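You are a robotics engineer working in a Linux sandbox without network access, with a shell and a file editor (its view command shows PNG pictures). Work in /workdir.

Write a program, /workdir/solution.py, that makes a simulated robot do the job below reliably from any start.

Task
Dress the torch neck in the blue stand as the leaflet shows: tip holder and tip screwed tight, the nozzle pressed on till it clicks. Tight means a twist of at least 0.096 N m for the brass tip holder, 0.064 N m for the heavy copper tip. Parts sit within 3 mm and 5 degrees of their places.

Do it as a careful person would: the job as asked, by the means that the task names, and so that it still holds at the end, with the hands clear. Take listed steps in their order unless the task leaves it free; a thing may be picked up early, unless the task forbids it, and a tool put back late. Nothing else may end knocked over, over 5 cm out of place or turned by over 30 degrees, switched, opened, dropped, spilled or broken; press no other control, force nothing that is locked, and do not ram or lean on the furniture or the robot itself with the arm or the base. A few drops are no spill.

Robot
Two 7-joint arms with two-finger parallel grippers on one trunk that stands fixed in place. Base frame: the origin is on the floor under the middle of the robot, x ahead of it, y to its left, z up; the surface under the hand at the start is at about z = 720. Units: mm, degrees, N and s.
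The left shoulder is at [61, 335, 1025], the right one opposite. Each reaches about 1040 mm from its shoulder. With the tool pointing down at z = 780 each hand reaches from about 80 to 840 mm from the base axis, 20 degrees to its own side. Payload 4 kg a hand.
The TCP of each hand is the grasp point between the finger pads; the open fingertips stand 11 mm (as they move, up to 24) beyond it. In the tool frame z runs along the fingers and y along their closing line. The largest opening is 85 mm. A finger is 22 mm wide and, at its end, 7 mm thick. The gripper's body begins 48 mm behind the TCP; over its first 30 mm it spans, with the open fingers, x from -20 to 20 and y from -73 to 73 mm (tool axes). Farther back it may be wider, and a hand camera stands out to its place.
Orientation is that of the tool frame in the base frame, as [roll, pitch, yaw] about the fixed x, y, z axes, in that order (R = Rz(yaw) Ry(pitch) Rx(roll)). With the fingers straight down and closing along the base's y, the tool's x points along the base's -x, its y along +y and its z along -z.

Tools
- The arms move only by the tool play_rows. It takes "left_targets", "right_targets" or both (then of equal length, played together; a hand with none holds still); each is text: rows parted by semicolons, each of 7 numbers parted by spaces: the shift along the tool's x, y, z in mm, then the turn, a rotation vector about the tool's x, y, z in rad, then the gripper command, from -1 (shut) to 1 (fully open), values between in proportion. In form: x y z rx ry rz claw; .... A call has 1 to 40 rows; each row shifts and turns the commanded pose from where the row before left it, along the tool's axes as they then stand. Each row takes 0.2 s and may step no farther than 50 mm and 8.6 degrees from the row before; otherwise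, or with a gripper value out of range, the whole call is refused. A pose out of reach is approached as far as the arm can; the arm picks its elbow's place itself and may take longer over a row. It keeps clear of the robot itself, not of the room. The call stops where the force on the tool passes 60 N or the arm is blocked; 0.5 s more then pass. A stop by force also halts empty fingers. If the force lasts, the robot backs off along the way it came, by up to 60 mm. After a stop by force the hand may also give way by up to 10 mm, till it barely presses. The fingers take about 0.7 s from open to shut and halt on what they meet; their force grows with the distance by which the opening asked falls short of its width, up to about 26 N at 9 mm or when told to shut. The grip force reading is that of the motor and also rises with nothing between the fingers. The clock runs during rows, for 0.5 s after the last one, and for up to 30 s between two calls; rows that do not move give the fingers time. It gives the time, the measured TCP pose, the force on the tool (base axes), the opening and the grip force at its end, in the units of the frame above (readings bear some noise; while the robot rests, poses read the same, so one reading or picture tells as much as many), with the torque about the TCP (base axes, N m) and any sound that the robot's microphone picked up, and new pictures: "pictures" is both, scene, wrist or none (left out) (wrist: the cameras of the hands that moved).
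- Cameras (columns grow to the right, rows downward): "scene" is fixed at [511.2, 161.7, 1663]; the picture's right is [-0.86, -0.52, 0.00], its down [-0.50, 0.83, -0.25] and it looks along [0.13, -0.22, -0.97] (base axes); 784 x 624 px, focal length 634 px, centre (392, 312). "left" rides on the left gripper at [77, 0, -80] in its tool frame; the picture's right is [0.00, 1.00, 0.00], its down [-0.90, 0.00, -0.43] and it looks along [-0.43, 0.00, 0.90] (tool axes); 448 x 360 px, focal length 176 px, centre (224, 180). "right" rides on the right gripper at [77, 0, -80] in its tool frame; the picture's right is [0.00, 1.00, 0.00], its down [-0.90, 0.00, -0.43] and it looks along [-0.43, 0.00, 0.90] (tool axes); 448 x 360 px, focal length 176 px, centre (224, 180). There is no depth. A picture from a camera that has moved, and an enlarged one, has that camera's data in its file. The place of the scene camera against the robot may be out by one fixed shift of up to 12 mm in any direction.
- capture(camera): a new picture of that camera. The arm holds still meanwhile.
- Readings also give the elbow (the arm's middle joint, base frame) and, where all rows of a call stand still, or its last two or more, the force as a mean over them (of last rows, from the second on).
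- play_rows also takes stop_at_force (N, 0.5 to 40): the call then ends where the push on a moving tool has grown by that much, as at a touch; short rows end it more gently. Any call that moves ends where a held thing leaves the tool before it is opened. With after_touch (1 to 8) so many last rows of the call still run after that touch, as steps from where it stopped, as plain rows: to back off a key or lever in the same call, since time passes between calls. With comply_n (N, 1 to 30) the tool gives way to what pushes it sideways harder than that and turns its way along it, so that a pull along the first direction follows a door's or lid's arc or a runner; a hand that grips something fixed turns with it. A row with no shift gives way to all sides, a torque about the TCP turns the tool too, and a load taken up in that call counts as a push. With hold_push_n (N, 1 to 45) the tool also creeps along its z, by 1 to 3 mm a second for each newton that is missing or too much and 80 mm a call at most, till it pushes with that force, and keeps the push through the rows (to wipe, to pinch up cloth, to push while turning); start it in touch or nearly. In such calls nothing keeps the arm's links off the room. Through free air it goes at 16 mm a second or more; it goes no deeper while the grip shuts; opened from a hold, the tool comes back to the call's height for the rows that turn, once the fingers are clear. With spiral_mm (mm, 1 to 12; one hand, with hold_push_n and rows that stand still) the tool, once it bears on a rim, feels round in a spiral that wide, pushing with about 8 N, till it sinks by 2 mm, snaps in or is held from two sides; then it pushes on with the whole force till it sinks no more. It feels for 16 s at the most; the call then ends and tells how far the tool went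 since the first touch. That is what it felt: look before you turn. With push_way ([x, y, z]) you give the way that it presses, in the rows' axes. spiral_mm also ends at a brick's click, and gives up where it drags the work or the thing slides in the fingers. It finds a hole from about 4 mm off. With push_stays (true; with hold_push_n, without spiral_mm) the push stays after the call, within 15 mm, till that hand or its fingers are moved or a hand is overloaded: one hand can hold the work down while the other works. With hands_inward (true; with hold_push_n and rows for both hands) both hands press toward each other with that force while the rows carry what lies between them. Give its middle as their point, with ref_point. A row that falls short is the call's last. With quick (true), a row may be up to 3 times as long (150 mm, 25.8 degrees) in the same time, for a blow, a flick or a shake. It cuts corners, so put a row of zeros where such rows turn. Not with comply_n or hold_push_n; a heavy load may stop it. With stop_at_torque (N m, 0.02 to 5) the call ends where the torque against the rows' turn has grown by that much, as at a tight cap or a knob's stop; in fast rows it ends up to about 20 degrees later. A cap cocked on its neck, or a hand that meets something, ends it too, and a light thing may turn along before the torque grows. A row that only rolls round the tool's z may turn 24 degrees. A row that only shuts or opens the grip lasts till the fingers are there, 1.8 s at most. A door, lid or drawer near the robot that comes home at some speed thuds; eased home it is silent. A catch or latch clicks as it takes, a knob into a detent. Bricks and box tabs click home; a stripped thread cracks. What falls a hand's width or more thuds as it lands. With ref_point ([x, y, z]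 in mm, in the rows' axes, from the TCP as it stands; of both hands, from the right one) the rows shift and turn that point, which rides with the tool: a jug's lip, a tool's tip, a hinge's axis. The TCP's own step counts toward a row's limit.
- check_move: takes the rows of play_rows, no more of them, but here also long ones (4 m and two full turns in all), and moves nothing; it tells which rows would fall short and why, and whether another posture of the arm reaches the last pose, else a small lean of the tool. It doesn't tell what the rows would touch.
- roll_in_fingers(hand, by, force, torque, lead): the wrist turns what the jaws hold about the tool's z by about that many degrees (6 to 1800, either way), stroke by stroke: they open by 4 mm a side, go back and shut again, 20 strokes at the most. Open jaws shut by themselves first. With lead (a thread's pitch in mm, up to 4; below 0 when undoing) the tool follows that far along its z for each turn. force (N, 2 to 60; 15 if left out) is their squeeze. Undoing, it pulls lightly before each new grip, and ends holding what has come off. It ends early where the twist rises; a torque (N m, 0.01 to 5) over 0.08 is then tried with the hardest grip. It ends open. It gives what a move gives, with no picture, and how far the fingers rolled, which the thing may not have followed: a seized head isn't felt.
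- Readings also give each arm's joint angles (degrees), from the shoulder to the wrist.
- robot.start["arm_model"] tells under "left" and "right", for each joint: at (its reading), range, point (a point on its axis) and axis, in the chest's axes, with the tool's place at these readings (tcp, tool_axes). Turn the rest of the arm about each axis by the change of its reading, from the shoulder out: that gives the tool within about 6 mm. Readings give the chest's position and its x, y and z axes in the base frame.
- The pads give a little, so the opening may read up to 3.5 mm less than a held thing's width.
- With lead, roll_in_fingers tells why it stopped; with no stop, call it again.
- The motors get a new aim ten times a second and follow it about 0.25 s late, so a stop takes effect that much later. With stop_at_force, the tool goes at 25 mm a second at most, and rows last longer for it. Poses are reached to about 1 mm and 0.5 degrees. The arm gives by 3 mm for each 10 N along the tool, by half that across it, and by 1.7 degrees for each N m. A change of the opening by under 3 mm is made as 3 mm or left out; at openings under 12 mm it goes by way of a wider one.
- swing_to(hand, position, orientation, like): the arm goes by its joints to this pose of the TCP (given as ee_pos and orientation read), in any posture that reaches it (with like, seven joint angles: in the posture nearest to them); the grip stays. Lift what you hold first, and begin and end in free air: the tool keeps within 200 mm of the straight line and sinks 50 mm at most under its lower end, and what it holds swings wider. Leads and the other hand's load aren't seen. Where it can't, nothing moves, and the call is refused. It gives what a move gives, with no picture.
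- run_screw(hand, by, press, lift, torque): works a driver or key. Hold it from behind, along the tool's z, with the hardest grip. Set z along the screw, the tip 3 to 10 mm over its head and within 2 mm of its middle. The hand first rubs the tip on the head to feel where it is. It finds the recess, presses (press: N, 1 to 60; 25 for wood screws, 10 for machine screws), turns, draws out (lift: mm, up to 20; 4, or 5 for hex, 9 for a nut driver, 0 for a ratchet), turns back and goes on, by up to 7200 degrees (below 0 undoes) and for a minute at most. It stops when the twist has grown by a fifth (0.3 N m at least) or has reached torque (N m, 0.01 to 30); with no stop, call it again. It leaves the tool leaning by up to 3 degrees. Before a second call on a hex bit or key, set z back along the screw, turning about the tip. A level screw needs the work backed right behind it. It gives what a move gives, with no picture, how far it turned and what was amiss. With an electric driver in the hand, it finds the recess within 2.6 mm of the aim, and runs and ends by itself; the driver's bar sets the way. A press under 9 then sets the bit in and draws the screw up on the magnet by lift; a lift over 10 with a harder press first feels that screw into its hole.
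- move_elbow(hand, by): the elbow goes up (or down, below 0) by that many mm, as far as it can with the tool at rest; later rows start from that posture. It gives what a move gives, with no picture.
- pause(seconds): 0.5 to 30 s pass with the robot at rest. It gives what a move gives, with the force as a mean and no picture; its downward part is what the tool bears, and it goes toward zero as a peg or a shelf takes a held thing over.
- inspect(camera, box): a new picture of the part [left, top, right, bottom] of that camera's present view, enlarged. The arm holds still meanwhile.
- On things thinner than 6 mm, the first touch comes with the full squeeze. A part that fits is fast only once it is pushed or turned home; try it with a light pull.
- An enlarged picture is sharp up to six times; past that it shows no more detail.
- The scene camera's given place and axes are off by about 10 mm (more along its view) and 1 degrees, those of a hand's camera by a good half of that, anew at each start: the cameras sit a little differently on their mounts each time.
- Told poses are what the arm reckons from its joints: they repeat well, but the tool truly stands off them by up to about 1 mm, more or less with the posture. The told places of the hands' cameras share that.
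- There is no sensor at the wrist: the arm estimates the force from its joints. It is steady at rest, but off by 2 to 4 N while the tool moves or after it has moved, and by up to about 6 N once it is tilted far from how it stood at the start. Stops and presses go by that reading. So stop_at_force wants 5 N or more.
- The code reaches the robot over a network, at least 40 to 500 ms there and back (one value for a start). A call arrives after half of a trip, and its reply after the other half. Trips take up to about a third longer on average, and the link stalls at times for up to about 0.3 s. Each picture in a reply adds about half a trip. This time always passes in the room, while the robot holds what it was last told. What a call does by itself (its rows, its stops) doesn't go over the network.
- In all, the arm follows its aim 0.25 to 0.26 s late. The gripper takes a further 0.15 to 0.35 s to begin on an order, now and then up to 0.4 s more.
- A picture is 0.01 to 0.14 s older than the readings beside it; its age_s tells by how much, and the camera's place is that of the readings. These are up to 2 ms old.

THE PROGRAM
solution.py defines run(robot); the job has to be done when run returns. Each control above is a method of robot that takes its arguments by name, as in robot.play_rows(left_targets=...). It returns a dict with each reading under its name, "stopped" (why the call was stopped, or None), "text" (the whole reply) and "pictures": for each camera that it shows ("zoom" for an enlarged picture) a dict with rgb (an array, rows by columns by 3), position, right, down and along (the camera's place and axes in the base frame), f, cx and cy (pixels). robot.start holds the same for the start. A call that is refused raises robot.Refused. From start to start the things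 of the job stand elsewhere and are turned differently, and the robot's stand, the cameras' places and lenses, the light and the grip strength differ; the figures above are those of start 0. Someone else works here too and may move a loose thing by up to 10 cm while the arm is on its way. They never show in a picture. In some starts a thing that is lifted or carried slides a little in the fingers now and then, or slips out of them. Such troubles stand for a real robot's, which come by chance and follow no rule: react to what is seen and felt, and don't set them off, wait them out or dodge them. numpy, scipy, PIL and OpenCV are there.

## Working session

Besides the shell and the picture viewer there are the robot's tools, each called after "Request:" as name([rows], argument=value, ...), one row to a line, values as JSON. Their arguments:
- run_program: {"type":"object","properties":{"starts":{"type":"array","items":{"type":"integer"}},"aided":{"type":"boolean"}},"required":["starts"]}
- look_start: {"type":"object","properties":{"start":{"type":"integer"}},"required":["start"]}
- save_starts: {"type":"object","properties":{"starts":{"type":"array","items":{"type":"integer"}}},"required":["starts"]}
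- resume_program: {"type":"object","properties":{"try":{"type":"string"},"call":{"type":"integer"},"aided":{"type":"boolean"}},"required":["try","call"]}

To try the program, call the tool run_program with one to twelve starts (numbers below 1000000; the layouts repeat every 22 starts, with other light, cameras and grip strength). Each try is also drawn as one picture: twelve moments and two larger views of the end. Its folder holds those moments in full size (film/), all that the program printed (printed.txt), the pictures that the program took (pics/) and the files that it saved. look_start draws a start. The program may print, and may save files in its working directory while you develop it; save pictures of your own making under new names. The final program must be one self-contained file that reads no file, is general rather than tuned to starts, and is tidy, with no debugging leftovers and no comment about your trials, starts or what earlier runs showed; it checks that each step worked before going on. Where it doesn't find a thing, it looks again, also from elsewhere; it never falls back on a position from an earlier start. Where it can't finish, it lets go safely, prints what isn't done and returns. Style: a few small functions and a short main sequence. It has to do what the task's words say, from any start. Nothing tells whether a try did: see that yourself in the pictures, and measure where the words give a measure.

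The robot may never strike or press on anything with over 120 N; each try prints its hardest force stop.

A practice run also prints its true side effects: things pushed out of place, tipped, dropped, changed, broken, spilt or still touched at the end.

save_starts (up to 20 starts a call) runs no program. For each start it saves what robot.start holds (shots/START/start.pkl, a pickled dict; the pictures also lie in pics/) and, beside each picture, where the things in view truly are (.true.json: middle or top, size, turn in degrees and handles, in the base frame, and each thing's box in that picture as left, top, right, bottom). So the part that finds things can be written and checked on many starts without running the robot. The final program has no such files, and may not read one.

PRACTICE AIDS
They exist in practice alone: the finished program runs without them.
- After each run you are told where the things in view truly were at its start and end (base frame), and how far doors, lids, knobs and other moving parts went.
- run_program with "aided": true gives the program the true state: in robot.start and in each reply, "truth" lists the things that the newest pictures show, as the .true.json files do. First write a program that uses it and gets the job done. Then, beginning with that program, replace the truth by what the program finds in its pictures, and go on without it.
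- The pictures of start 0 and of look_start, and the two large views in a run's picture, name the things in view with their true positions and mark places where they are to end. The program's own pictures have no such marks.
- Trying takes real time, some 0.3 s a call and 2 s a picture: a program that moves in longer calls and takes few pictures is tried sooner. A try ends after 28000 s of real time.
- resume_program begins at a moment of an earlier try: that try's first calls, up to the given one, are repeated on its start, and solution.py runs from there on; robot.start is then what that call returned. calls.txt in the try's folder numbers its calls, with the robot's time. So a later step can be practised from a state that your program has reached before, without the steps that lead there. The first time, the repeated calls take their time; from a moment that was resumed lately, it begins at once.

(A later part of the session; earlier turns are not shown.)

```bash
cd /workdir; cat dev/h_do.py; cat /tmp/mem.py; cat /tmp/sub.py
```

```text
# ---------------------------------------------------------------- picking up and laying down

def picture(arm, shape, T):
    return arm.look(apply(T, shape.middle), (shape.high - shape.low) / 2 + 18)


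def pick_up(part, grasp):
    """Takes a last look, grips the part and lifts it; gives its pose in the tool frame."""
    arm, shape, T = grasp.arm, part.shape, grasp.part
    arm.swing(lookout(grasp.tool))
    arm.grip(grasp.width + 2 * GAP)
    views = [picture(arm, shape, T)]
    hover = shifted(along(grasp.tool, -25 * Z), 45 * Z)
    arm.move(arm.cleared(hover))
    arm.move(hover)
    views.append(picture(arm, shape, T))
    T, quality = fit(views, shape, T, 3, slack=(2, 2, 2), tilt=(0.05,) * 3)
    shift = apply(T, shape.middle) - apply(grasp.part, shape.middle)
    note("hover", part.name, quality, shift)  #D
    if quality < 0.45:
        keep("hover", part.name, views, T)  #D
        raise Trouble(f"the {part.name} is no longer where it was seen")
    tool = shifted(grasp.tool, shift)
    if not arm.feel(along(tool, -25 * Z), 9, 5):
        arm.settle(along(tool, -25 * Z))
        if not arm.feel(tool, 7, 1.5):
            arm.settle(tool)
    note("down", part.name, arm.pose[:3, 3] - tool[:3, 3], arm.force, arm.width)  #D
    if np.linalg.norm(arm.pose[:3, 3] - tool[:3, 3]) > 2:
        raise Trouble(f"the fingers met something beside the {part.name}")
    views.append(picture(arm, shape, T))
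    T, quality = fit(views, shape, T, slack=(1, 1, 1), tilt=(0.05,) * 3)
    keep("pick", part.name, views, T)  #D
    arm.grip(0)
    note("gripped", part.name, quality, arm.width, grasp.width, apply(np.linalg.inv(arm.pose) @ T, shape.middle))  #D
    if not -4 < arm.width - grasp.width < 2:
        arm.grip(grasp.width + 2 * GAP)
        raise Trouble(f"the fingers missed the {part.name}")
    held = np.linalg.inv(arm.pose) @ T
    arm.load, arm.grasp = apply(held, shape.surface()), grasp
    arm.move(shifted(arm.aim, 30 * Z), 6)
    return held


def in_hand(arm, part, held):
    """The held part's pose in the tool frame as the camera shows it now: between the pads it can slide and tilt."""
    shape = part.shape
    middle = apply(held, shape.middle) * [1, 0, 1]
    held = along(frame(middle, held[:3, 2] * [1, 0, 1], held[:3, 0]), -shape.middle)
    view, before, axes = picture(arm, shape, arm.pose @ held), arm.pose @ held, arm.pose[:3, :3]
    fits = [(*fit([view], shape, before, search, (slack, 0.3, slack), (0.01, slack / 18, 0.01), axes), slack)
            for slack in (1, 3) for search in (0, 8)]
    T, quality, _ = max(fits, key=lambda found: found[1] - 0.05 * found[2])
    note("in hand", part.name, np.array([f[1] for f in fits]), apply(np.linalg.inv(arm.pose) @ T, shape.middle) - middle, angle(T[:3, 2], before[:3, 2]), arm.width)  #D
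    keep("inhand", part.name, [view], T)  #D
    if quality < 0.42:
        raise Trouble(f"the {part.name} has shifted in the fingers")
    held = np.linalg.inv(arm.pose) @ T
    arm.load = apply(held, shape.surface())
    return held


def lay_down(job, arm):
    """Lays the held part on a bare patch of the table, turned so that it is easy to take again; gives the place."""
    spot = free_spot(job, arm)
    ways = np.column_stack([arm.grasp.tool[:3, 0], arm.grasp.part[:3, 2]])
    for by in sorted(range(0, 360, 20), key=lambda by: -(arm.outward(spot) @ spin(Z, by)[:3, :3] @ ways).min()):
        T = spin(Z, by) @ pose(arm.grasp.tool[:3, :3], 0)
        points = apply(T, np.vstack([arm.load, fingers(arm.width)]))
        T = shifted(T, spot - np.r_[apply(T, arm.load).mean(0)[:2], points[:, 2].min()])
        if arm.reaches(T, shifted(T, 70 * Z), arm.cleared(T)):
            break
    arm.swing(T)
    if not arm.feel(shifted(T, 10 * Z), 9, 8):
        arm.feel(shifted(T, -5 * Z), 5, 1)
    note("laid", spot, arm.pose[2, 3] - T[2, 3])  #D
    arm.grip(arm.width + 2 * GAP + 3)
    arm.move(along(arm.aim, -25 * Z), 5)
    return spot + 8 * Z


def roll_clear(arm, part, T, tree):
    """Rolls a lying part away from what it lies against, under the shut fingertips; gives its new place."""
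    middle, across = apply(T, part.shape.middle), unit(np.cross(T[:3, 2], Z))
    away = max(across, -across, key=lambda way: tree.query(middle + 22 * way + 3 * Z)[0])
    surface = apply(T, part.shape.surface())
    crest = surface[surface[:, 2] > surface[:, 2].max() - 0.6].mean(0)
    tools = [along(frame(crest, slope * arm.outward(middle) - Z, way), -FINGERTIP * Z)
             for slope in (0, 0.15, 0.3, 0.6) for way in (away, -away)]
    tool = next((tool for tool in tools if arm.reaches(tool, shifted(tool, 70 * Z))), tools[-1])
    arm.swing(tool)
    arm.grip(0)
    if arm.feel(shifted(tool, 10 * Z), 9, 6) or not arm.feel(shifted(tool, -8 * Z), 5, 1):
        raise Trouble(f"the fingers could not get at the {part.name}")
    note("rolling", arm.pose[2, 3] - tool[2, 3], arm.force)  #D
    arm.feel(shifted(arm.aim, 20 * away - Z), 12, 1)
    arm.move(shifted(arm.aim, 15 * Z), 2)
    return middle + 8 * away


def let_go(job, part):
    """Lays down the part if a hand still holds it, or else opens the fingers and draws them back."""
    for arm in job.arms:
        if arm.load is not None:
            job.seen[part.name] = lay_down(job, arm)
        elif arm.cleared(arm.aim)[2, 3] > arm.aim[2, 3] + 1:
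            arm.grip(max(arm.opening, arm.width + 6))
            arm.move(along(arm.aim, -30 * Z), 8)


# ---------------------------------------------------------------- work on the neck

TRIALS = [(0, 0), (1, 0), (-1, 0), (0, 1), (0, -1), (0, 0), (2, 0), (-2, 0),
          (1.5, 1.3), (-1.5, -1.3), (1.5, -1.3), (-1.5, 1.3)]   # where to feel for the way in
NIPPED, SLIPPING = 0.2, 0.04            # the twist in N m that the wrist reads on a tight hexagon, and as the pads slip


def sitting(job, views, neck):
    """The pose of the loose part on the neck, straight or cocked, and how well the views show it."""
    part, shape = job.loose, job.loose.shape
    turns = [spin(Z, by) for by in (0, 20, 40)] if shape.hexagon else [np.eye(4)]
    turns += [spin(heading(way), 170 / shape.high) for way in range(0, 360, 60) if not part.thread]
    heights = np.arange(part.seat, min(job.fitted.high, part.entry + 12) + 3, 3)
    return best_of(fit(views, shape, shifted(neck @ T, Z * height), slack=(1, 1, 3), tilt=(0.03,) * 3)
                   for height in heights for T in turns)


def measure_neck(job, arm, poses):
    """Measures the neck and the loose part on it anew, from poses much like those that the arm will work in."""
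    arm.swing(poses[0])
    views, part = [], job.loose
    for T in poses:
        arm.move(T)
        views.append(picture(arm, job.stack, job.neck))
    guess, slack = pose(np.eye(3), np.r_[job.neck[:2, 3], arm.collar]), (3, 3, 0.01 if part else 1)
    T, quality = best_of(fit(views, stack, guess, 5, slack, (0.001,) * 3) for stack in job.stacks())
    job.neck = pose(np.eye(3), np.r_[T[:2, 3], arm.collar])
    note("neck", arm.name, T[:3, 3], quality)  #D
    keep("neck", "", views, T)  #D
    T, likeness = sitting(job, views, job.neck) if part else (None, 0)
    if part: note("sits", part.name, T[:3, 3] - job.neck[:3, 3], angle(T[:3, 2], Z), likeness, truth(part.name))  #D
    if quality < 0.37 and likeness < 0.58:
        job.neck, job.stale = None, True
        raise Trouble("the neck is not where it was")
    if part and likeness < 0.44:
        job.loose, job.stale = None, True
        raise Trouble(f"the {part.name} is not on the neck")
    if part:
        job.sits, job.height = T, T[2, 3] + 10 * np.hypot(*T[2, :2]) - job.neck[2, 3]
        if job.height > (part.entry if part.shape is NOZZLE else part.perch + 2.5):
            job.loose, job.seen[part.name] = None, apply(T, part.shape.middle)
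            raise Trouble(f"the {part.name} is stuck {job.height - part.perch:.0f} mm too high")


def upright(job, arm, part, held):
    """The tool pose, headed as planned, that stands the held part on its perch."""
    T, planned = np.linalg.inv(held), arm.grasp.placing
    by = np.arctan2(planned[1, 1], planned[0, 1]) - np.arctan2(T[1, 1], T[0, 1])
    tool = shifted(spin(Z, np.degrees(by)) @ T, job.on_neck(part.perch))
    if arm.spare_reach(shifted(tool, job.rise(part) * Z)) < 0 or apply(tool, BODY)[:, 2].min() < job.on_neck(-10)[2]:
        raise Trouble(f"the {part.name} has turned in the fingers")
    return tool


def lower(job, arm, part, held):
    """Lowers the held part until it is on its perch or sinks no more; gives its height on the neck."""
    heights = [(arm.pose @ held)[2, 3] - job.neck[2, 3]]
    goal = shifted(arm.aim, Z * (part.perch - 6 - heights[0]))
    while len(heights) < 2 or part.perch + 1.5 < heights[-1] < heights[-2] - 0.8:
        arm.feel(goal, 5, 1.2)
        heights.append((arm.pose @ held)[2, 3] - job.neck[2, 3])
    note("lowered", part.name, np.array(heights), (arm.pose @ held)[:2, 3] - job.neck[:2, 3], arm.force)  #D
    if heights[-1] < part.perch - 4:
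        job.neck, job.stale = None, True
        raise Trouble(f"the neck is not under the {part.name}")
    return heights[-1]


def set_on(job, arm, part, held):
    """Lowers the held part over or into what is on the neck, feeling for the way in, and lets go of it."""
    measure_neck(job, arm, stations(arm, upright(job, arm, part, held), job.rise(part)))
    held = in_hand(arm, part, held)
    tool = upright(job, arm, part, held)
    arm.move_over(shifted(tool, job.rise(part) * Z))
    across, height = tool[:3, 1], job.fitted.high + 1
    for ahead, aside in TRIALS:
        arm.settle(shifted(tool, ahead * np.cross(across, Z) + aside * across + Z * (height + 4 - part.perch)))
        height = lower(job, arm, part, held)
        if height < part.entry:
            arm.grip(diameter(part) + 10)
            job.loose, job.height = part, max(height, part.perch)
            arm.clear = arm.other.clear = max(CLEAR, job.on_neck(height + part.shape.high + 15)[2])
            arm.move(along(arm.aim, -50 * Z), 10)
            return
        arm.move(shifted(arm.aim, 5 * Z))
    raise Trouble(f"the {part.name} would not go on")


def over_neck(job, arm, lean, degrees, height):
    """The tool over the neck, turned so far from outward, with its lowest fingertip at a height."""
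    T = spin(Z, degrees) @ frame(0, -Z, arm.outward(job.on_neck(0))) @ spin(Y, lean)
    return shifted(T, job.on_neck(height) - np.r_[apply(T, 14 * Z)[:2], apply(T, fingers(14))[:, 2].min()])


def stance(job, height):
    """The arm, the lean and the half stroke with which to work on the neck from above."""
    for lean, half in ((0, 90), (10, 60), (18, 60), (18, 30), (28, 30), (38, 30)):
        for arm in job.nearer(job.on_neck(0)), job.nearer(job.on_neck(0)).other:
            if arm.reaches(*(over_neck(job, arm, lean, turned, height + 25) for turned in (-half, 0, half))):
                return arm, lean, half
    raise Lost("the neck is out of reach")


def stroke(job, arm, lean, height, start, end):
    """Grips the loose part, turns it and lets go; gives the twist that then left the wrist."""
    def sweep(start, end):
        turns = np.linspace(start, end, int(abs(start - end) / 8) + 2)[1:]
        poses = [over_neck(job, arm, lean, by, height + job.loose.thread.lead * by / 360) for by in turns]
        if arm.follow(poses)["stopped"]:
            raise Trouble(f"the {arm.name} arm met something")
        arm.turned = end

    opening = arm.opening
    sweep(arm.turned, start)
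    arm.settle(arm.aim)
    arm.grip(0)
    if arm.width < 8:
        raise Trouble(f"the fingers missed the {job.loose.name}")
    sweep(start, end)
    w, f1 = arm.width, SPY.last[arm.name + "_finger_force"]  #D
    twist = arm.twist
    arm.grip(opening)
    strokes.append(f"{twist - arm.twist:.2f}/{w:.1f}/{f1:.0f}" + turn_of(job, arm))  #D
    return twist - arm.twist


def nip(job, arm, lean):
    """Turns a hexagon by its flats, a little at a time, until it holds against the wrist; tells whether it does."""
    for count in range(36):
        start = 30 - 5 * count % 60
        if all(stroke(job, arm, lean, job.loose.seat + 2.5, start, start - 5) > NIPPED for _ in range(2)):
            return True
    return False


def stall(job, arm, lean):
    """Turns a round part on, a little at a time, until the pads slip on it; tells whether they do."""
    twists = []
    for _ in range(30):
        twists.append(stroke(job, arm, lean, job.loose.thread.height, 5, -5))
        if len(twists) > 3 and np.mean(twists[-4:]) > SLIPPING:
            return True
    return False


def screw_tight(job, part):
    """Runs the part home by its round body and tightens it; tells whether it is tight."""
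    thread = part.thread
    arm, lean, half = stance(job, thread.height)
    measure_neck(job, arm, stations(arm, over_neck(job, arm, lean, 0, thread.height), 40))
    arm.grip(2 * part.shape.outline[:, 1].max() + 11)
    arm.move_over(over_neck(job, arm, lean, 0, thread.height + 45))
    arm.settle(over_neck(job, arm, lean, 0, thread.height))
    arm.turned = 0
    strokes.append(turn_of(job, arm))  #D
    for _ in range(int(((job.height - part.seat) / thread.lead + thread.extra) * 180 / half)):
        stroke(job, arm, lean, thread.height, half, -half)
    note("run", part.name, arm.name, lean, half, " ".join(strokes)); strokes.clear()  #D
    tight = nip(job, arm, lean) if part.shape.hexagon else stall(job, arm, lean)
    note("nipped", tight, " ".join(strokes)); strokes.clear()  #D
    arm.move(shifted(arm.aim, 50 * Z), 10)
    return tight


def press(job, arm, lean, force):
    """Presses on the nozzle's rim, drawing it upright, until it clicks or the force is reached; tells if it clicked."""
    rim, tool = apply(job.sits, Z * job.loose.shape.high), over_neck(job, arm, lean, 0, 0)
    tips = apply(tool, fingers(12))
    tool = shifted(tool, rim - tips[tips[:, 2] < tips[:, 2].min() + 0.3].mean(0))
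    arm.grip(12)
    arm.move_over(shifted(tool, 30 * Z))
    arm.settle(shifted(tool, 8 * Z))
    rest, askew, clicked = arm.force[2], (rim - job.sits[:3, 3]) * [1, 1, 0], False
    while not clicked and arm.force[2] - rest < force and arm.aim[2, 3] > tool[2, 3] - 45:
        righting = 0.4 * askew * (arm.force[2] - rest > 4)
        askew = askew - righting
        clicked = "snap" in arm.follow([shifted(arm.aim, -2 * Z - righting)])["text"]
        strokes.append(f"{arm.pose[2, 3] - tool[2, 3]:.1f}/{arm.force[2] - rest:.0f}/{np.linalg.norm(arm.force[:2]):.0f}")  #D
    note("pressed", arm.name, force, clicked, " ".join(strokes)); strokes.clear()  #D
    arm.follow(line(arm.aim, shifted(arm.aim, Z * (tool[2, 3] + 8 - arm.aim[2, 3])), 5))
    arm.move(shifted(tool, 30 * Z))
    return clicked


def press_home(job, part):
    """Presses the nozzle on, a little harder each time that it jams; tells whether it is in."""
    top = job.height + part.shape.high
    arm, lean, _ = stance(job, top)
    for force in (18, 22, 28):
        measure_neck(job, arm, stations(arm, over_neck(job, arm, lean, 0, top), 30))
        if job.is_home() or press(job, arm, lean, force):
            return True
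    return False


# ---------------------------------------------------------------- the job

def fetch(job, part, failed):
    """Finds the part and sets it on the neck, or, if it lies badly for that, first brings it to lie better."""
    T, views = find_part(job, part)
    job.seen[part.name] = apply(T, part.shape.middle)
    tree, grasps = obstacles(views, part.shape, T), []
    for arm in job.nearer(T[:3, 3]), job.nearer(T[:3, 3]).other:
        if all(grasp.cost > 3 for grasp in grasps):
            grasps += filter(None, [choose_grasp(arm, part, T, tree, job.on_neck(part.perch), job.rise(part), failed)])
    grasp = min(grasps, key=lambda grasp: grasp.cost, default=None)
    note("grasp", [(g.arm.name, round(float(g.cost), 2), bool(g.direct), round(angle(g.tool[:3, 2], -Z)), round(angle(g.tool[:3, 2], -g.part[:3, 2]))) for g in grasps])  #D
    if abs(T[2, 2]) < 0.5 and (not grasp or grasp.cost > 8):
        job.seen[part.name] = roll_clear(job.nearer(T[:3, 3]), part, T, tree)
        return
    if not grasp:
        raise Trouble(f"the fingers can't get at the {part.name}")
    failed.append(grasp.tool)
    held = pick_up(part, grasp)
    if grasp.direct:
        set_on(job, grasp.arm, part, held)
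    else:
        job.seen[part.name] = lay_down(job, grasp.arm)


def fasten(job, part):
    """Screws or presses the loose part home, and checks that it sits."""
    done = screw_tight(job, part) if part.thread else press_home(job, part) if part.shape is NOZZLE else True
    arm = next((arm for arm in job.arms if not arm.parked), job.arms[0])
    measure_neck(job, arm, stations(arm, over_neck(job, arm, 15, 0, job.stack.high), 10))
    if not (done and job.is_home()):
        raise Trouble(f"the {part.name} is not home yet")
    job.fitted, job.loose = piled(job.fitted, part.shape, part.seat), None


def fit_part(job, part):
    """Brings a part to the neck and makes it fast; after a mishap it lets go, looks and tries again."""
    failed = []
    for _ in range(9):
        try:
            let_go(job, part)
            if job.neck is None:
                find_neck(job)
            if not job.loose:
                fetch(job, part, failed)
            if job.loose:
                return fasten(job, part)
        except job.mishaps as mishap:
            print(f"Trying again with the {part.name}: {mishap}")
            note("trouble", mishap, truth(part.name), tb())  #D
            if SPY.n > LIMIT: break  #D
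    raise Lost(f"the {part.name} could not be fitted")


def run(robot):
    robot = spy(robot)  #D
    job, to_do = Job(robot), list(PARTS)
    restore(job, to_do)  #D
    try:
        for arm in job.arms:
            arm.unfold()
        while to_do:
            fit_part(job, to_do[0])
            note("DONE", to_do[0].name, truth(to_do[0].name)); store(job, to_do)  #D
            to_do.pop(0)
    except (Lost, *job.mishaps) as reason:
        print(f"Not done: {', '.join(part.name for part in to_do)}, as {reason}.")
        note(reason, tb())  #D
        with suppress(*job.mishaps):
            let_go(job, to_do[0])
    for arm in job.arms:
        with suppress(*job.mishaps):
            arm.park()
import pickle,resource,time,sys
exec(open('/workdir/solution.py').read())
t0=time.time();rss('import')
s=pickle.load(open('/workdir/runs/032_start24/state0256.pkl','rb'))
class R: start=s['start'];Refused=Exception
job=Job(R)
for a,d in zip(job.arms,s['arms']): a.__dict__.update(d)
job.neck=s['neck'];job.panoramas=[Picture(np.float16(p['rgb']),p['f'],p['centre'],a,p['told'],p['sway']) for p,a in zip(s['pan'],job.arms)];job.stale=False
print(job.panoramas[0].rgb.shape);rss('loaded')
for part in PARTS[1:3]:
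    views=next(surveys(job))
    places=[item for view in views for item in candidates(view, part.shape, part.colour, part.poses, TABLE + 10, likely_places(job, view, part))]
    rss(part.name)
import glob
k=pickle.load(open(sorted(glob.glob('/workdir/runs/032_start24/k*examine_holder.pkl'))[0],'rb'))
V=[View(Picture(p['rgb'],p['f'],p['centre'],job.arms[p['hand']=='right'],p['told'],p['sway'])) for p in k['views']];print(V[0].size);rss('views')
T,q=identify(job,V[:5],V[5:],PARTS[2],k['T']);rss('identify %.2f'%q)
tree=obstacles(V[5:],PARTS[2].shape,T);rss('obstacles')
del V;rss('end')
print([(round(float(s),4),p.round(1).tolist()) for s,p in places[:3]],T[:3].round(3).tolist(),q,tree.n)
def sub(f,a,b,n=1):
    s=open(f'/workdir/dev/{f}.py').read()
    assert s.count(a)>=1,(f,a)
    assert n!=1 or s.count(a)==1,(f,a,s.count(a))
    open(f'/workdir/dev/{f}.py','w').write(s.replace(a,b))
def between(f,a,b,new):
    s=open(f'/workdir/dev/{f}.py').read()
    i=s.index(a);j=s.index(b,i) if b else len(s)
    open(f'/workdir/dev/{f}.py','w').write(s[:i]+new+s[j:])
```

```bash
cd /workdir; cat dev/a_base.py dev/b_arm.py
```

```text
"""Dresses the torch neck: insulator, spring, tip holder, diffuser, tip and nozzle, in the leaflet's order.

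The hand cameras find each part by fitting the edges of its shape to pictures from several sides. The part is picked
up, measured in the fingers and lowered onto the neck by feel. The tip holder and the tip are screwed tight with the
fingers, and the nozzle is pressed on until it clicks. After a mishap the robot lets go, looks again and starts that
part anew. Lengths are in mm; poses are 4 x 4 matrices in the base frame.
"""
import os; os.environ.update(OMP_NUM_THREADS="1", OPENBLAS_NUM_THREADS="1")  #D
from collections import namedtuple
from contextlib import suppress
from functools import cache
from typing import NamedTuple

import cv2
import numpy as np
from scipy.spatial import cKDTree
from scipy.spatial.transform import Rotation

cv2.setNumThreads(1); import ctypes; ctypes.CDLL("libc.so.6").mallopt(-3, 4 << 20); ctypes.CDLL("libc.so.6").mallopt(-1, 16 << 20)  #D
X, Y, Z = np.eye(3)
TABLE = 720.0
COLLAR = 797.0                          # about how high the stand holds the neck's collar
CLEAR = 895.0                           # above this height a hand passes over everything on the table
ARM, HAND = 735.0, 309.5                # shoulder to wrist, stretched; wrist to TCP
FINGERTIP = 24.0                        # beyond the TCP, at the openings used here
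CAMERA = np.array([[0, -0.9025, -0.4307, 77], [1, 0, 0, 0], [0, -0.4307, 0.9025, -80], [0, 0, 0, 1]])


class Trouble(Exception):
    """A step did not work out."""


class Lost(Exception):
    """Something is nowhere to be found."""


# ---------------------------------------------------------------- geometry

def unit(v):
    return v / np.linalg.norm(v, axis=-1, keepdims=True)


def turn(vector):
    return Rotation.from_rotvec(vector).as_matrix()


def rotvec(matrix):
    return Rotation.from_matrix(matrix).as_rotvec()


def euler(T):
    """Roll, pitch and yaw in degrees; also where the x axis stands upright."""
    yaw = np.arctan2(T[1, 0], T[0, 0])
    R = turn(-yaw * Z) @ T[:3, :3]
    return np.degrees([np.arctan2(-R[1, 2], R[1, 1]), np.arctan2(-R[2, 0], R[0, 0]), yaw]).tolist()


def heading(degrees):
    return np.array([np.cos(np.radians(degrees)), np.sin(np.radians(degrees)), 0.0])


def angle(a, b): return np.degrees(np.arccos(np.clip(unit(a) @ unit(b), -1, 1)))  #D
def pose(axes, origin):
    T = np.eye(4)
    T[:3, :3], T[:3, 3] = axes, origin
    return T


def spin(axis, degrees):
    return pose(turn(axis * np.radians(degrees)), 0)


def frame(origin, z, x):
    """The pose with this z axis whose x axis is nearest to x."""
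    z = unit(z)
    y = unit(np.cross(z, x))
    return pose(np.column_stack([np.cross(y, z), y, z]), origin)


def shifted(T, shift):
    return pose(T[:3, :3], T[:3, 3] + shift)


def along(T, shift):
    """The pose shifted along its own axes."""
    return shifted(T, T[:3, :3] @ shift)


def nudged(T, change):
    """The pose shifted along and turned about its own axes."""
    return T @ pose(turn(change[3:]), change[:3])


def apply(T, points):
    return points @ T[:3, :3].T + T[:3, 3]


def line(start, end, step):
    """Poses that lead straight from one pose to another."""
    shift, about = end[:3, 3] - start[:3, 3], rotvec(end[:3, :3] @ start[:3, :3].T)
    count = int(max(np.linalg.norm(shift) / step, np.degrees(np.linalg.norm(about)) / 8)) + 1
    return [pose(turn(about * t) @ start[:3, :3], start[:3, 3] + shift * t) for t in np.arange(1, count + 1) / count]


def block(x, y, z, spacing):
    """Points that fill a box."""
    ranges = [np.linspace(a, b, int((b - a) / spacing) + 2) for a, b in (x, y, z)]
    return np.stack(np.meshgrid(*ranges), -1).reshape(-1, 3)


@cache
def fingers(opening):
    """Points that fill the two fingers, in the tool frame."""
    inner = opening / 2
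    one = np.vstack([block((-9, 9), (inner, inner + 7.5), (FINGERTIP - 2, FINGERTIP), 4),
                     block((-11, 11), (inner, inner + 7.5), (0, FINGERTIP - 3), 5),
                     block((-10, 10), (inner + 8, inner + 14), (-12, FINGERTIP - 7), 7),
                     block((-14, 14), (inner, inner + 27), (-40, -14), 10)])
    return np.vstack([one, one * [1, -1, 1]])


BODY = np.vstack([block((-20, 20), (-68, 68), (-85, -42), 15), block((-50, 40), (-40, 40), (-120, -78), 20),
                  block((60, 92), (-16, 16), (-105, -72), 16), block((-46, 70), (-48, 48), (-160, -115), 25),
                  block((-46, 46), (-46, 46), (-HAND, -160), 40)])


# ---------------------------------------------------------------- arms

class Arm:
    """One arm: its readings, its kinematics, its moves and its camera."""

    def __init__(self, robot, name):
        self.robot, self.name = robot, name
        self.side = 1 if name == "left" else -1
        model = robot.start["arm_model"][name]
        chest = np.array(robot.start["chest position"])
        self.zero = np.radians(model["at"])
        self.limits = np.radians(model["range"])
        self.pivots = np.array(model["point"]) + chest
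        self.axes = unit(np.array(model["axis"]))
        tool = np.array(model["tool_axes"])
        self.tool = frame(np.array(model["tcp"]) + chest, tool[2], tool[0])
        self.lens = robot.start["pictures"][name]
        self.errors = np.zeros(13)      # by how much the camera is off on its mount (6), and each joint off its reading
        self.white = np.zeros(2)        # the chroma that the camera gives the grey table
        self.collar = COLLAR            # how high the camera shows the neck's collar
        self.load = None                # points of the held part, in the tool frame
        self.grasp = None               # how it was picked up
        self.turned = 0.0               # how far the hand stands turned on a thread
        self.clear = CLEAR
        self.other, self.parked = None, True
        self.read(robot.start)
        self.aim, self.opening = self.pose, 85.0

    def read(self, reply):
        get = lambda key: np.array(reply[f"{self.name}_{key}"], float)
        told = pose(Rotation.from_euler("xyz", get("orientation"), degrees=True).as_matrix(), get("ee_pos"))
        self.joints = np.radians(get("joint angles"))
        self.pose = nudged(told, self.sway(told) @ self.errors[6:])
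        self.force, self.twist, self.width = get("force"), get("ft_torque")[2], float(get("width"))
        if reply.get("stopped"):
            self.aim = self.pose
        if self.load is not None and (self.width < 6 or "left the tool" in (reply["stopped"] or "")):
            self.load = None
            raise Trouble("the part slipped out of the fingers")
        return reply

    def forward(self, joints):
        """The tool pose, its Jacobian and the elbow."""
        turns = turn(self.axes * (joints - self.zero)[:, None])
        T, pivots, axes = np.eye(4), [], []
        for R, pivot, axis in zip(turns, self.pivots, self.axes):
            pivots.append(apply(T, pivot))
            axes.append(T[:3, :3] @ axis)
            T = T @ pose(R, pivot - R @ pivot)
        T = T @ self.tool
        return T, np.vstack([np.cross(axes, T[:3, 3] - pivots).T / 300, np.transpose(axes)]), pivots[3]

    def sway(self, T):
        """How each joint shifts and turns a pose that rides on the hand, in that pose's axes."""
        tool, J, _ = self.forward(self.joints)
        shifts = 300 * J[:3] + np.cross(J[3:].T, (T - tool)[:3, 3]).T
        return np.vstack([T[:3, :3].T @ shifts, T[:3, :3].T @ J[3:]])

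    def descend(self, target, joints, easing=0):
        """Joint angles for a pose, found from the given ones and clear of the joints' ends, or None."""
        rest, weight = joints.copy(), np.array([1, 1, 2, 0, 0.2, 0.2, 0])
        low, high = (self.limits + np.radians([10, -10])).T
        low[3] = np.radians(18)
        for step in range(easing + 25):
            T, J, _ = self.forward(joints)
            miss = np.r_[(target[:3, 3] - T[:3, 3]) / 300, rotvec(target[:3, :3] @ T[:3, :3].T)]
            if step > easing and np.linalg.norm(miss) < 0.002:
                return joints
            inverse = J.T @ np.linalg.inv(J @ J.T + 0.0005 * np.eye(6))
            change = inverse @ miss + (np.eye(7) - inverse @ J) @ (weight * (rest - joints)) * 0.3 * (step < easing)
            joints = joints + change / max(1, np.abs(change).max() / 0.4)
            if step < easing:
                joints[6] = (joints[6] + np.pi) % (2 * np.pi) - np.pi
            joints = np.clip(joints, low, high)
        return None

    def outward(self, point):
        """The level direction from the shoulder to a point."""
        return unit((point - self.pivots[1]) * [1, 1, 0])

    def spare_reach(self, target):
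        return ARM - np.linalg.norm(apply(target, -HAND * Z) - self.pivots[1])

    def is_easy(self, joints):
        """Whether a posture has the wrist unflipped and the elbow up and not out to the side."""
        if joints is None:
            return False
        x, y, z = self.forward(joints)[2]
        return joints[1] > 0 and abs(joints[4]) < 2 and z > 1000 and (x > 330 or abs(y) < 430)

    def solve(self, target):
        """An easy posture for a pose, or None."""
        if self.spare_reach(target) < 0:
            return None
        for swivel, wrist in ((0, 70), (-35, 70), (35, 70), (0, -50)):
            joints = np.radians([-15, 50, swivel, 70, 20, wrist, 0])
            T = self.forward(joints)[0]
            joints[6] = np.arctan2(target[:3, 0] @ T[:3, 1], target[:3, 0] @ T[:3, 0]) * self.side
            joints = self.descend(target, joints, easing=15)
            if self.is_easy(joints):
                return joints
        return None

    def reaches(self, *targets):
        """Whether there are postures for all these poses that leave some reach and some roll to spare."""
        postures = (self.solve(T) if self.spare_reach(T) > 15 else None for T in targets)
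        return all(joints is not None and abs(joints[6]) < 2.6 for joints in postures)

    def follow(self, poses, **options):
        """Plays one row for each pose; gives the last reply."""
        claw = np.clip(self.opening / 42.5 - 1, -1, 1)
        for first in range(0, len(poses), 40):
            part = poses[first:first + 40]
            steps = [np.linalg.inv(a) @ b for a, b in zip([self.aim] + part, part)]
            text = "; ".join(" ".join(f"{v:.5f}" for v in [*T[:3, 3], *rotvec(T[:3, :3]), claw]) for T in steps)
            reply = self.robot.play_rows(**{f"{self.name}_targets": text}, pictures="none", **options)
            self.aim = part[-1]
            if self.read(reply)["stopped"]:
                return reply
            if np.linalg.norm(self.pose[:3, 3] - self.aim[:3, 3]) > 32:
                self.hop(self.joints, self.pose)
                raise Trouble(f"the {self.name} arm fell short")
        return reply

    def move(self, target, step=30.0):
        if np.abs(target - self.aim).max() > 0.001 and self.follow(line(self.aim, target, step))["stopped"]:
            raise Trouble(f"the {self.name} arm met something")

    def move_over(self, target, step=15.0):
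        """Rises to the target's height first, if it is higher."""
        self.move(shifted(self.aim, Z * max(0, target[2, 3] - self.aim[2, 3])))
        self.move(target, step)

    def feel(self, target, force, step=4.0):
        """Moves until a touch; tells whether there was one."""
        return bool(self.follow(line(self.aim, target, step), stop_at_force=force)["stopped"])

    def settle(self, target):
        """Moves, then takes up what is left over, and keeps that correction for the moves that follow."""
        self.move(target)
        for _ in range(3):
            miss = target[:3, 3] - self.pose[:3, 3]
            if 0.4 < np.linalg.norm(miss) < 5:
                self.move(shifted(self.aim, 0.8 * miss))
        self.aim = target

    def grip(self, opening):
        if opening:
            self.load = None
        self.opening = opening
        self.follow([self.aim] * 2)

    def hop(self, joints, target=None):
        """One short swing to a posture."""
        target = self.forward(joints)[0] if target is None else target
        self.aim = self.pose
        self.read(self.robot.swing_to(hand=self.name, position=target[:3, 3].tolist(),
                                      orientation=euler(target), like=np.degrees(joints).tolist()))
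        if np.linalg.norm(self.pose[:3, 3] - target[:3, 3]) > 10:
            self.aim = self.pose
            raise Trouble(f"the {self.name} arm was held up")
        self.aim = target

    def cleared(self, T):
        """The pose, lifted clear of everything on the table and drawn back into reach."""
        points = np.vstack([fingers(max(self.opening, self.width)), BODY] + [self.load] * (self.load is not None))
        return self.drawn_in(shifted(T, Z * max(0, self.clear - apply(T, points)[:, 2].min())))

    def drawn_in(self, T):
        for _ in range(60):
            if self.spare_reach(T) < 16:
                T = shifted(T, -4 * self.outward(apply(T, -HAND * Z)))
        return T

    def swing(self, target):
        """Rises, and goes over everything on the table to above the target."""
        start, end = self.cleared(self.aim), self.cleared(target)
        last = self.solve(end)
        if last is None:
            raise Trouble(f"the {self.name} arm can't reach {target[:3, 3].round()}")
        if not self.other.parked:
            self.other.park()
        self.parked = False
        self.move(start)
        first = self.joints
        count = int(np.abs((last - first) * [1, 1, 1, 1, 0.7, 1, 0.35]).max() / 0.6) + 1
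        for t in np.arange(1, count) / count:
            guess = first + (last - first) * t
            T = self.cleared(pose(self.forward(guess)[0][:3, :3], (start + (end - start) * t)[:3, 3]))
            joints = self.descend(T, guess)
            self.hop(joints if self.is_easy(joints) else guess, T)
        self.hop(last, end)

    def unfold(self):
        """From any posture into the one that the other moves start from."""
        if self.joints[1] < 0:
            self.read(self.robot.move_elbow(hand=self.name, by=200))
            for shoulder in (self.joints[0], 0):
                self.hop(np.r_[shoulder, 0, shoulder, np.radians([90, 0, 90]), self.joints[6]])
        self.park()

    def park(self):
        self.swing(frame(np.array([480, 400 * self.side, 1000]), -Z, X))
        self.parked = True

    def leaning(self, places, local, lean=15):
        """Tool poses, all turned alike and leaning outward, that bring a point of the tool to each of the places."""
        upright = frame(0, -Z, self.outward(np.mean(places, axis=0)))
        for lean in range(lean, 70, 5):
            T = upright @ spin(Y, lean)
            poses = [shifted(T, place - apply(T, local)) for place in places]
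            if min(map(self.spare_reach, poses)) > 35:
                break
        return poses

    def zoom(self, box):
        picture = self.robot.inspect(camera=self.name, box=[float(v) for v in box])["pictures"]["zoom"]
        told = frame(*(np.array(picture[key], float) for key in ("position", "along", "right")))
        centre = np.array([picture["cx"], picture["cy"]]) - 0.5
        return Picture(picture["rgb"], picture["f"], centre, self, told, np.hstack([np.eye(6), self.sway(told)]))

    def look(self, target, half):
        """An enlarged view that shows about half mm to each side of the target."""
        self.read(self.robot.pause(seconds=0.5))
        local = apply(np.linalg.inv(nudged(self.pose @ CAMERA, self.errors[:6])), target)
        size, f = np.array(self.lens["rgb"].shape[1::-1]), self.lens["f"]
        reach = size * np.clip(half * f / local[2] / size[1], 1 / 12, 1 / 2)
        middle = np.clip(local[:2] / local[2] * f + [self.lens["cx"], self.lens["cy"]], reach, size - reach)
        return View(self.zoom([*middle - reach, *middle + reach]))

    def panorama(self):
        """A picture of all that the camera sees beyond the fingers, put together from enlarged ones."""
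        self.read(self.robot.pause(seconds=0.5))
        tile = np.tile(self.lens["rgb"].shape[1::-1], 2) / 4
        tiles = [[self.zoom(tile * [c, r, c + 1, r + 1]) for c in range(4)] for r in range(3)]
        rows = [joined([tile.rgb for tile in row]).swapaxes(0, 1) for row in tiles]
        picture = tiles[0][0]._replace(rgb=joined(rows).swapaxes(0, 1))
        chroma = View(picture).chroma()[::8, ::8].reshape(-1, 2)
        grey = np.median(chroma, axis=0)
        for _ in range(3):
            grey = np.median(chroma[(np.abs(chroma - grey) < 0.15).all(1)], axis=0)
        self.white = self.white + grey * (not self.white.any())
        return picture
```

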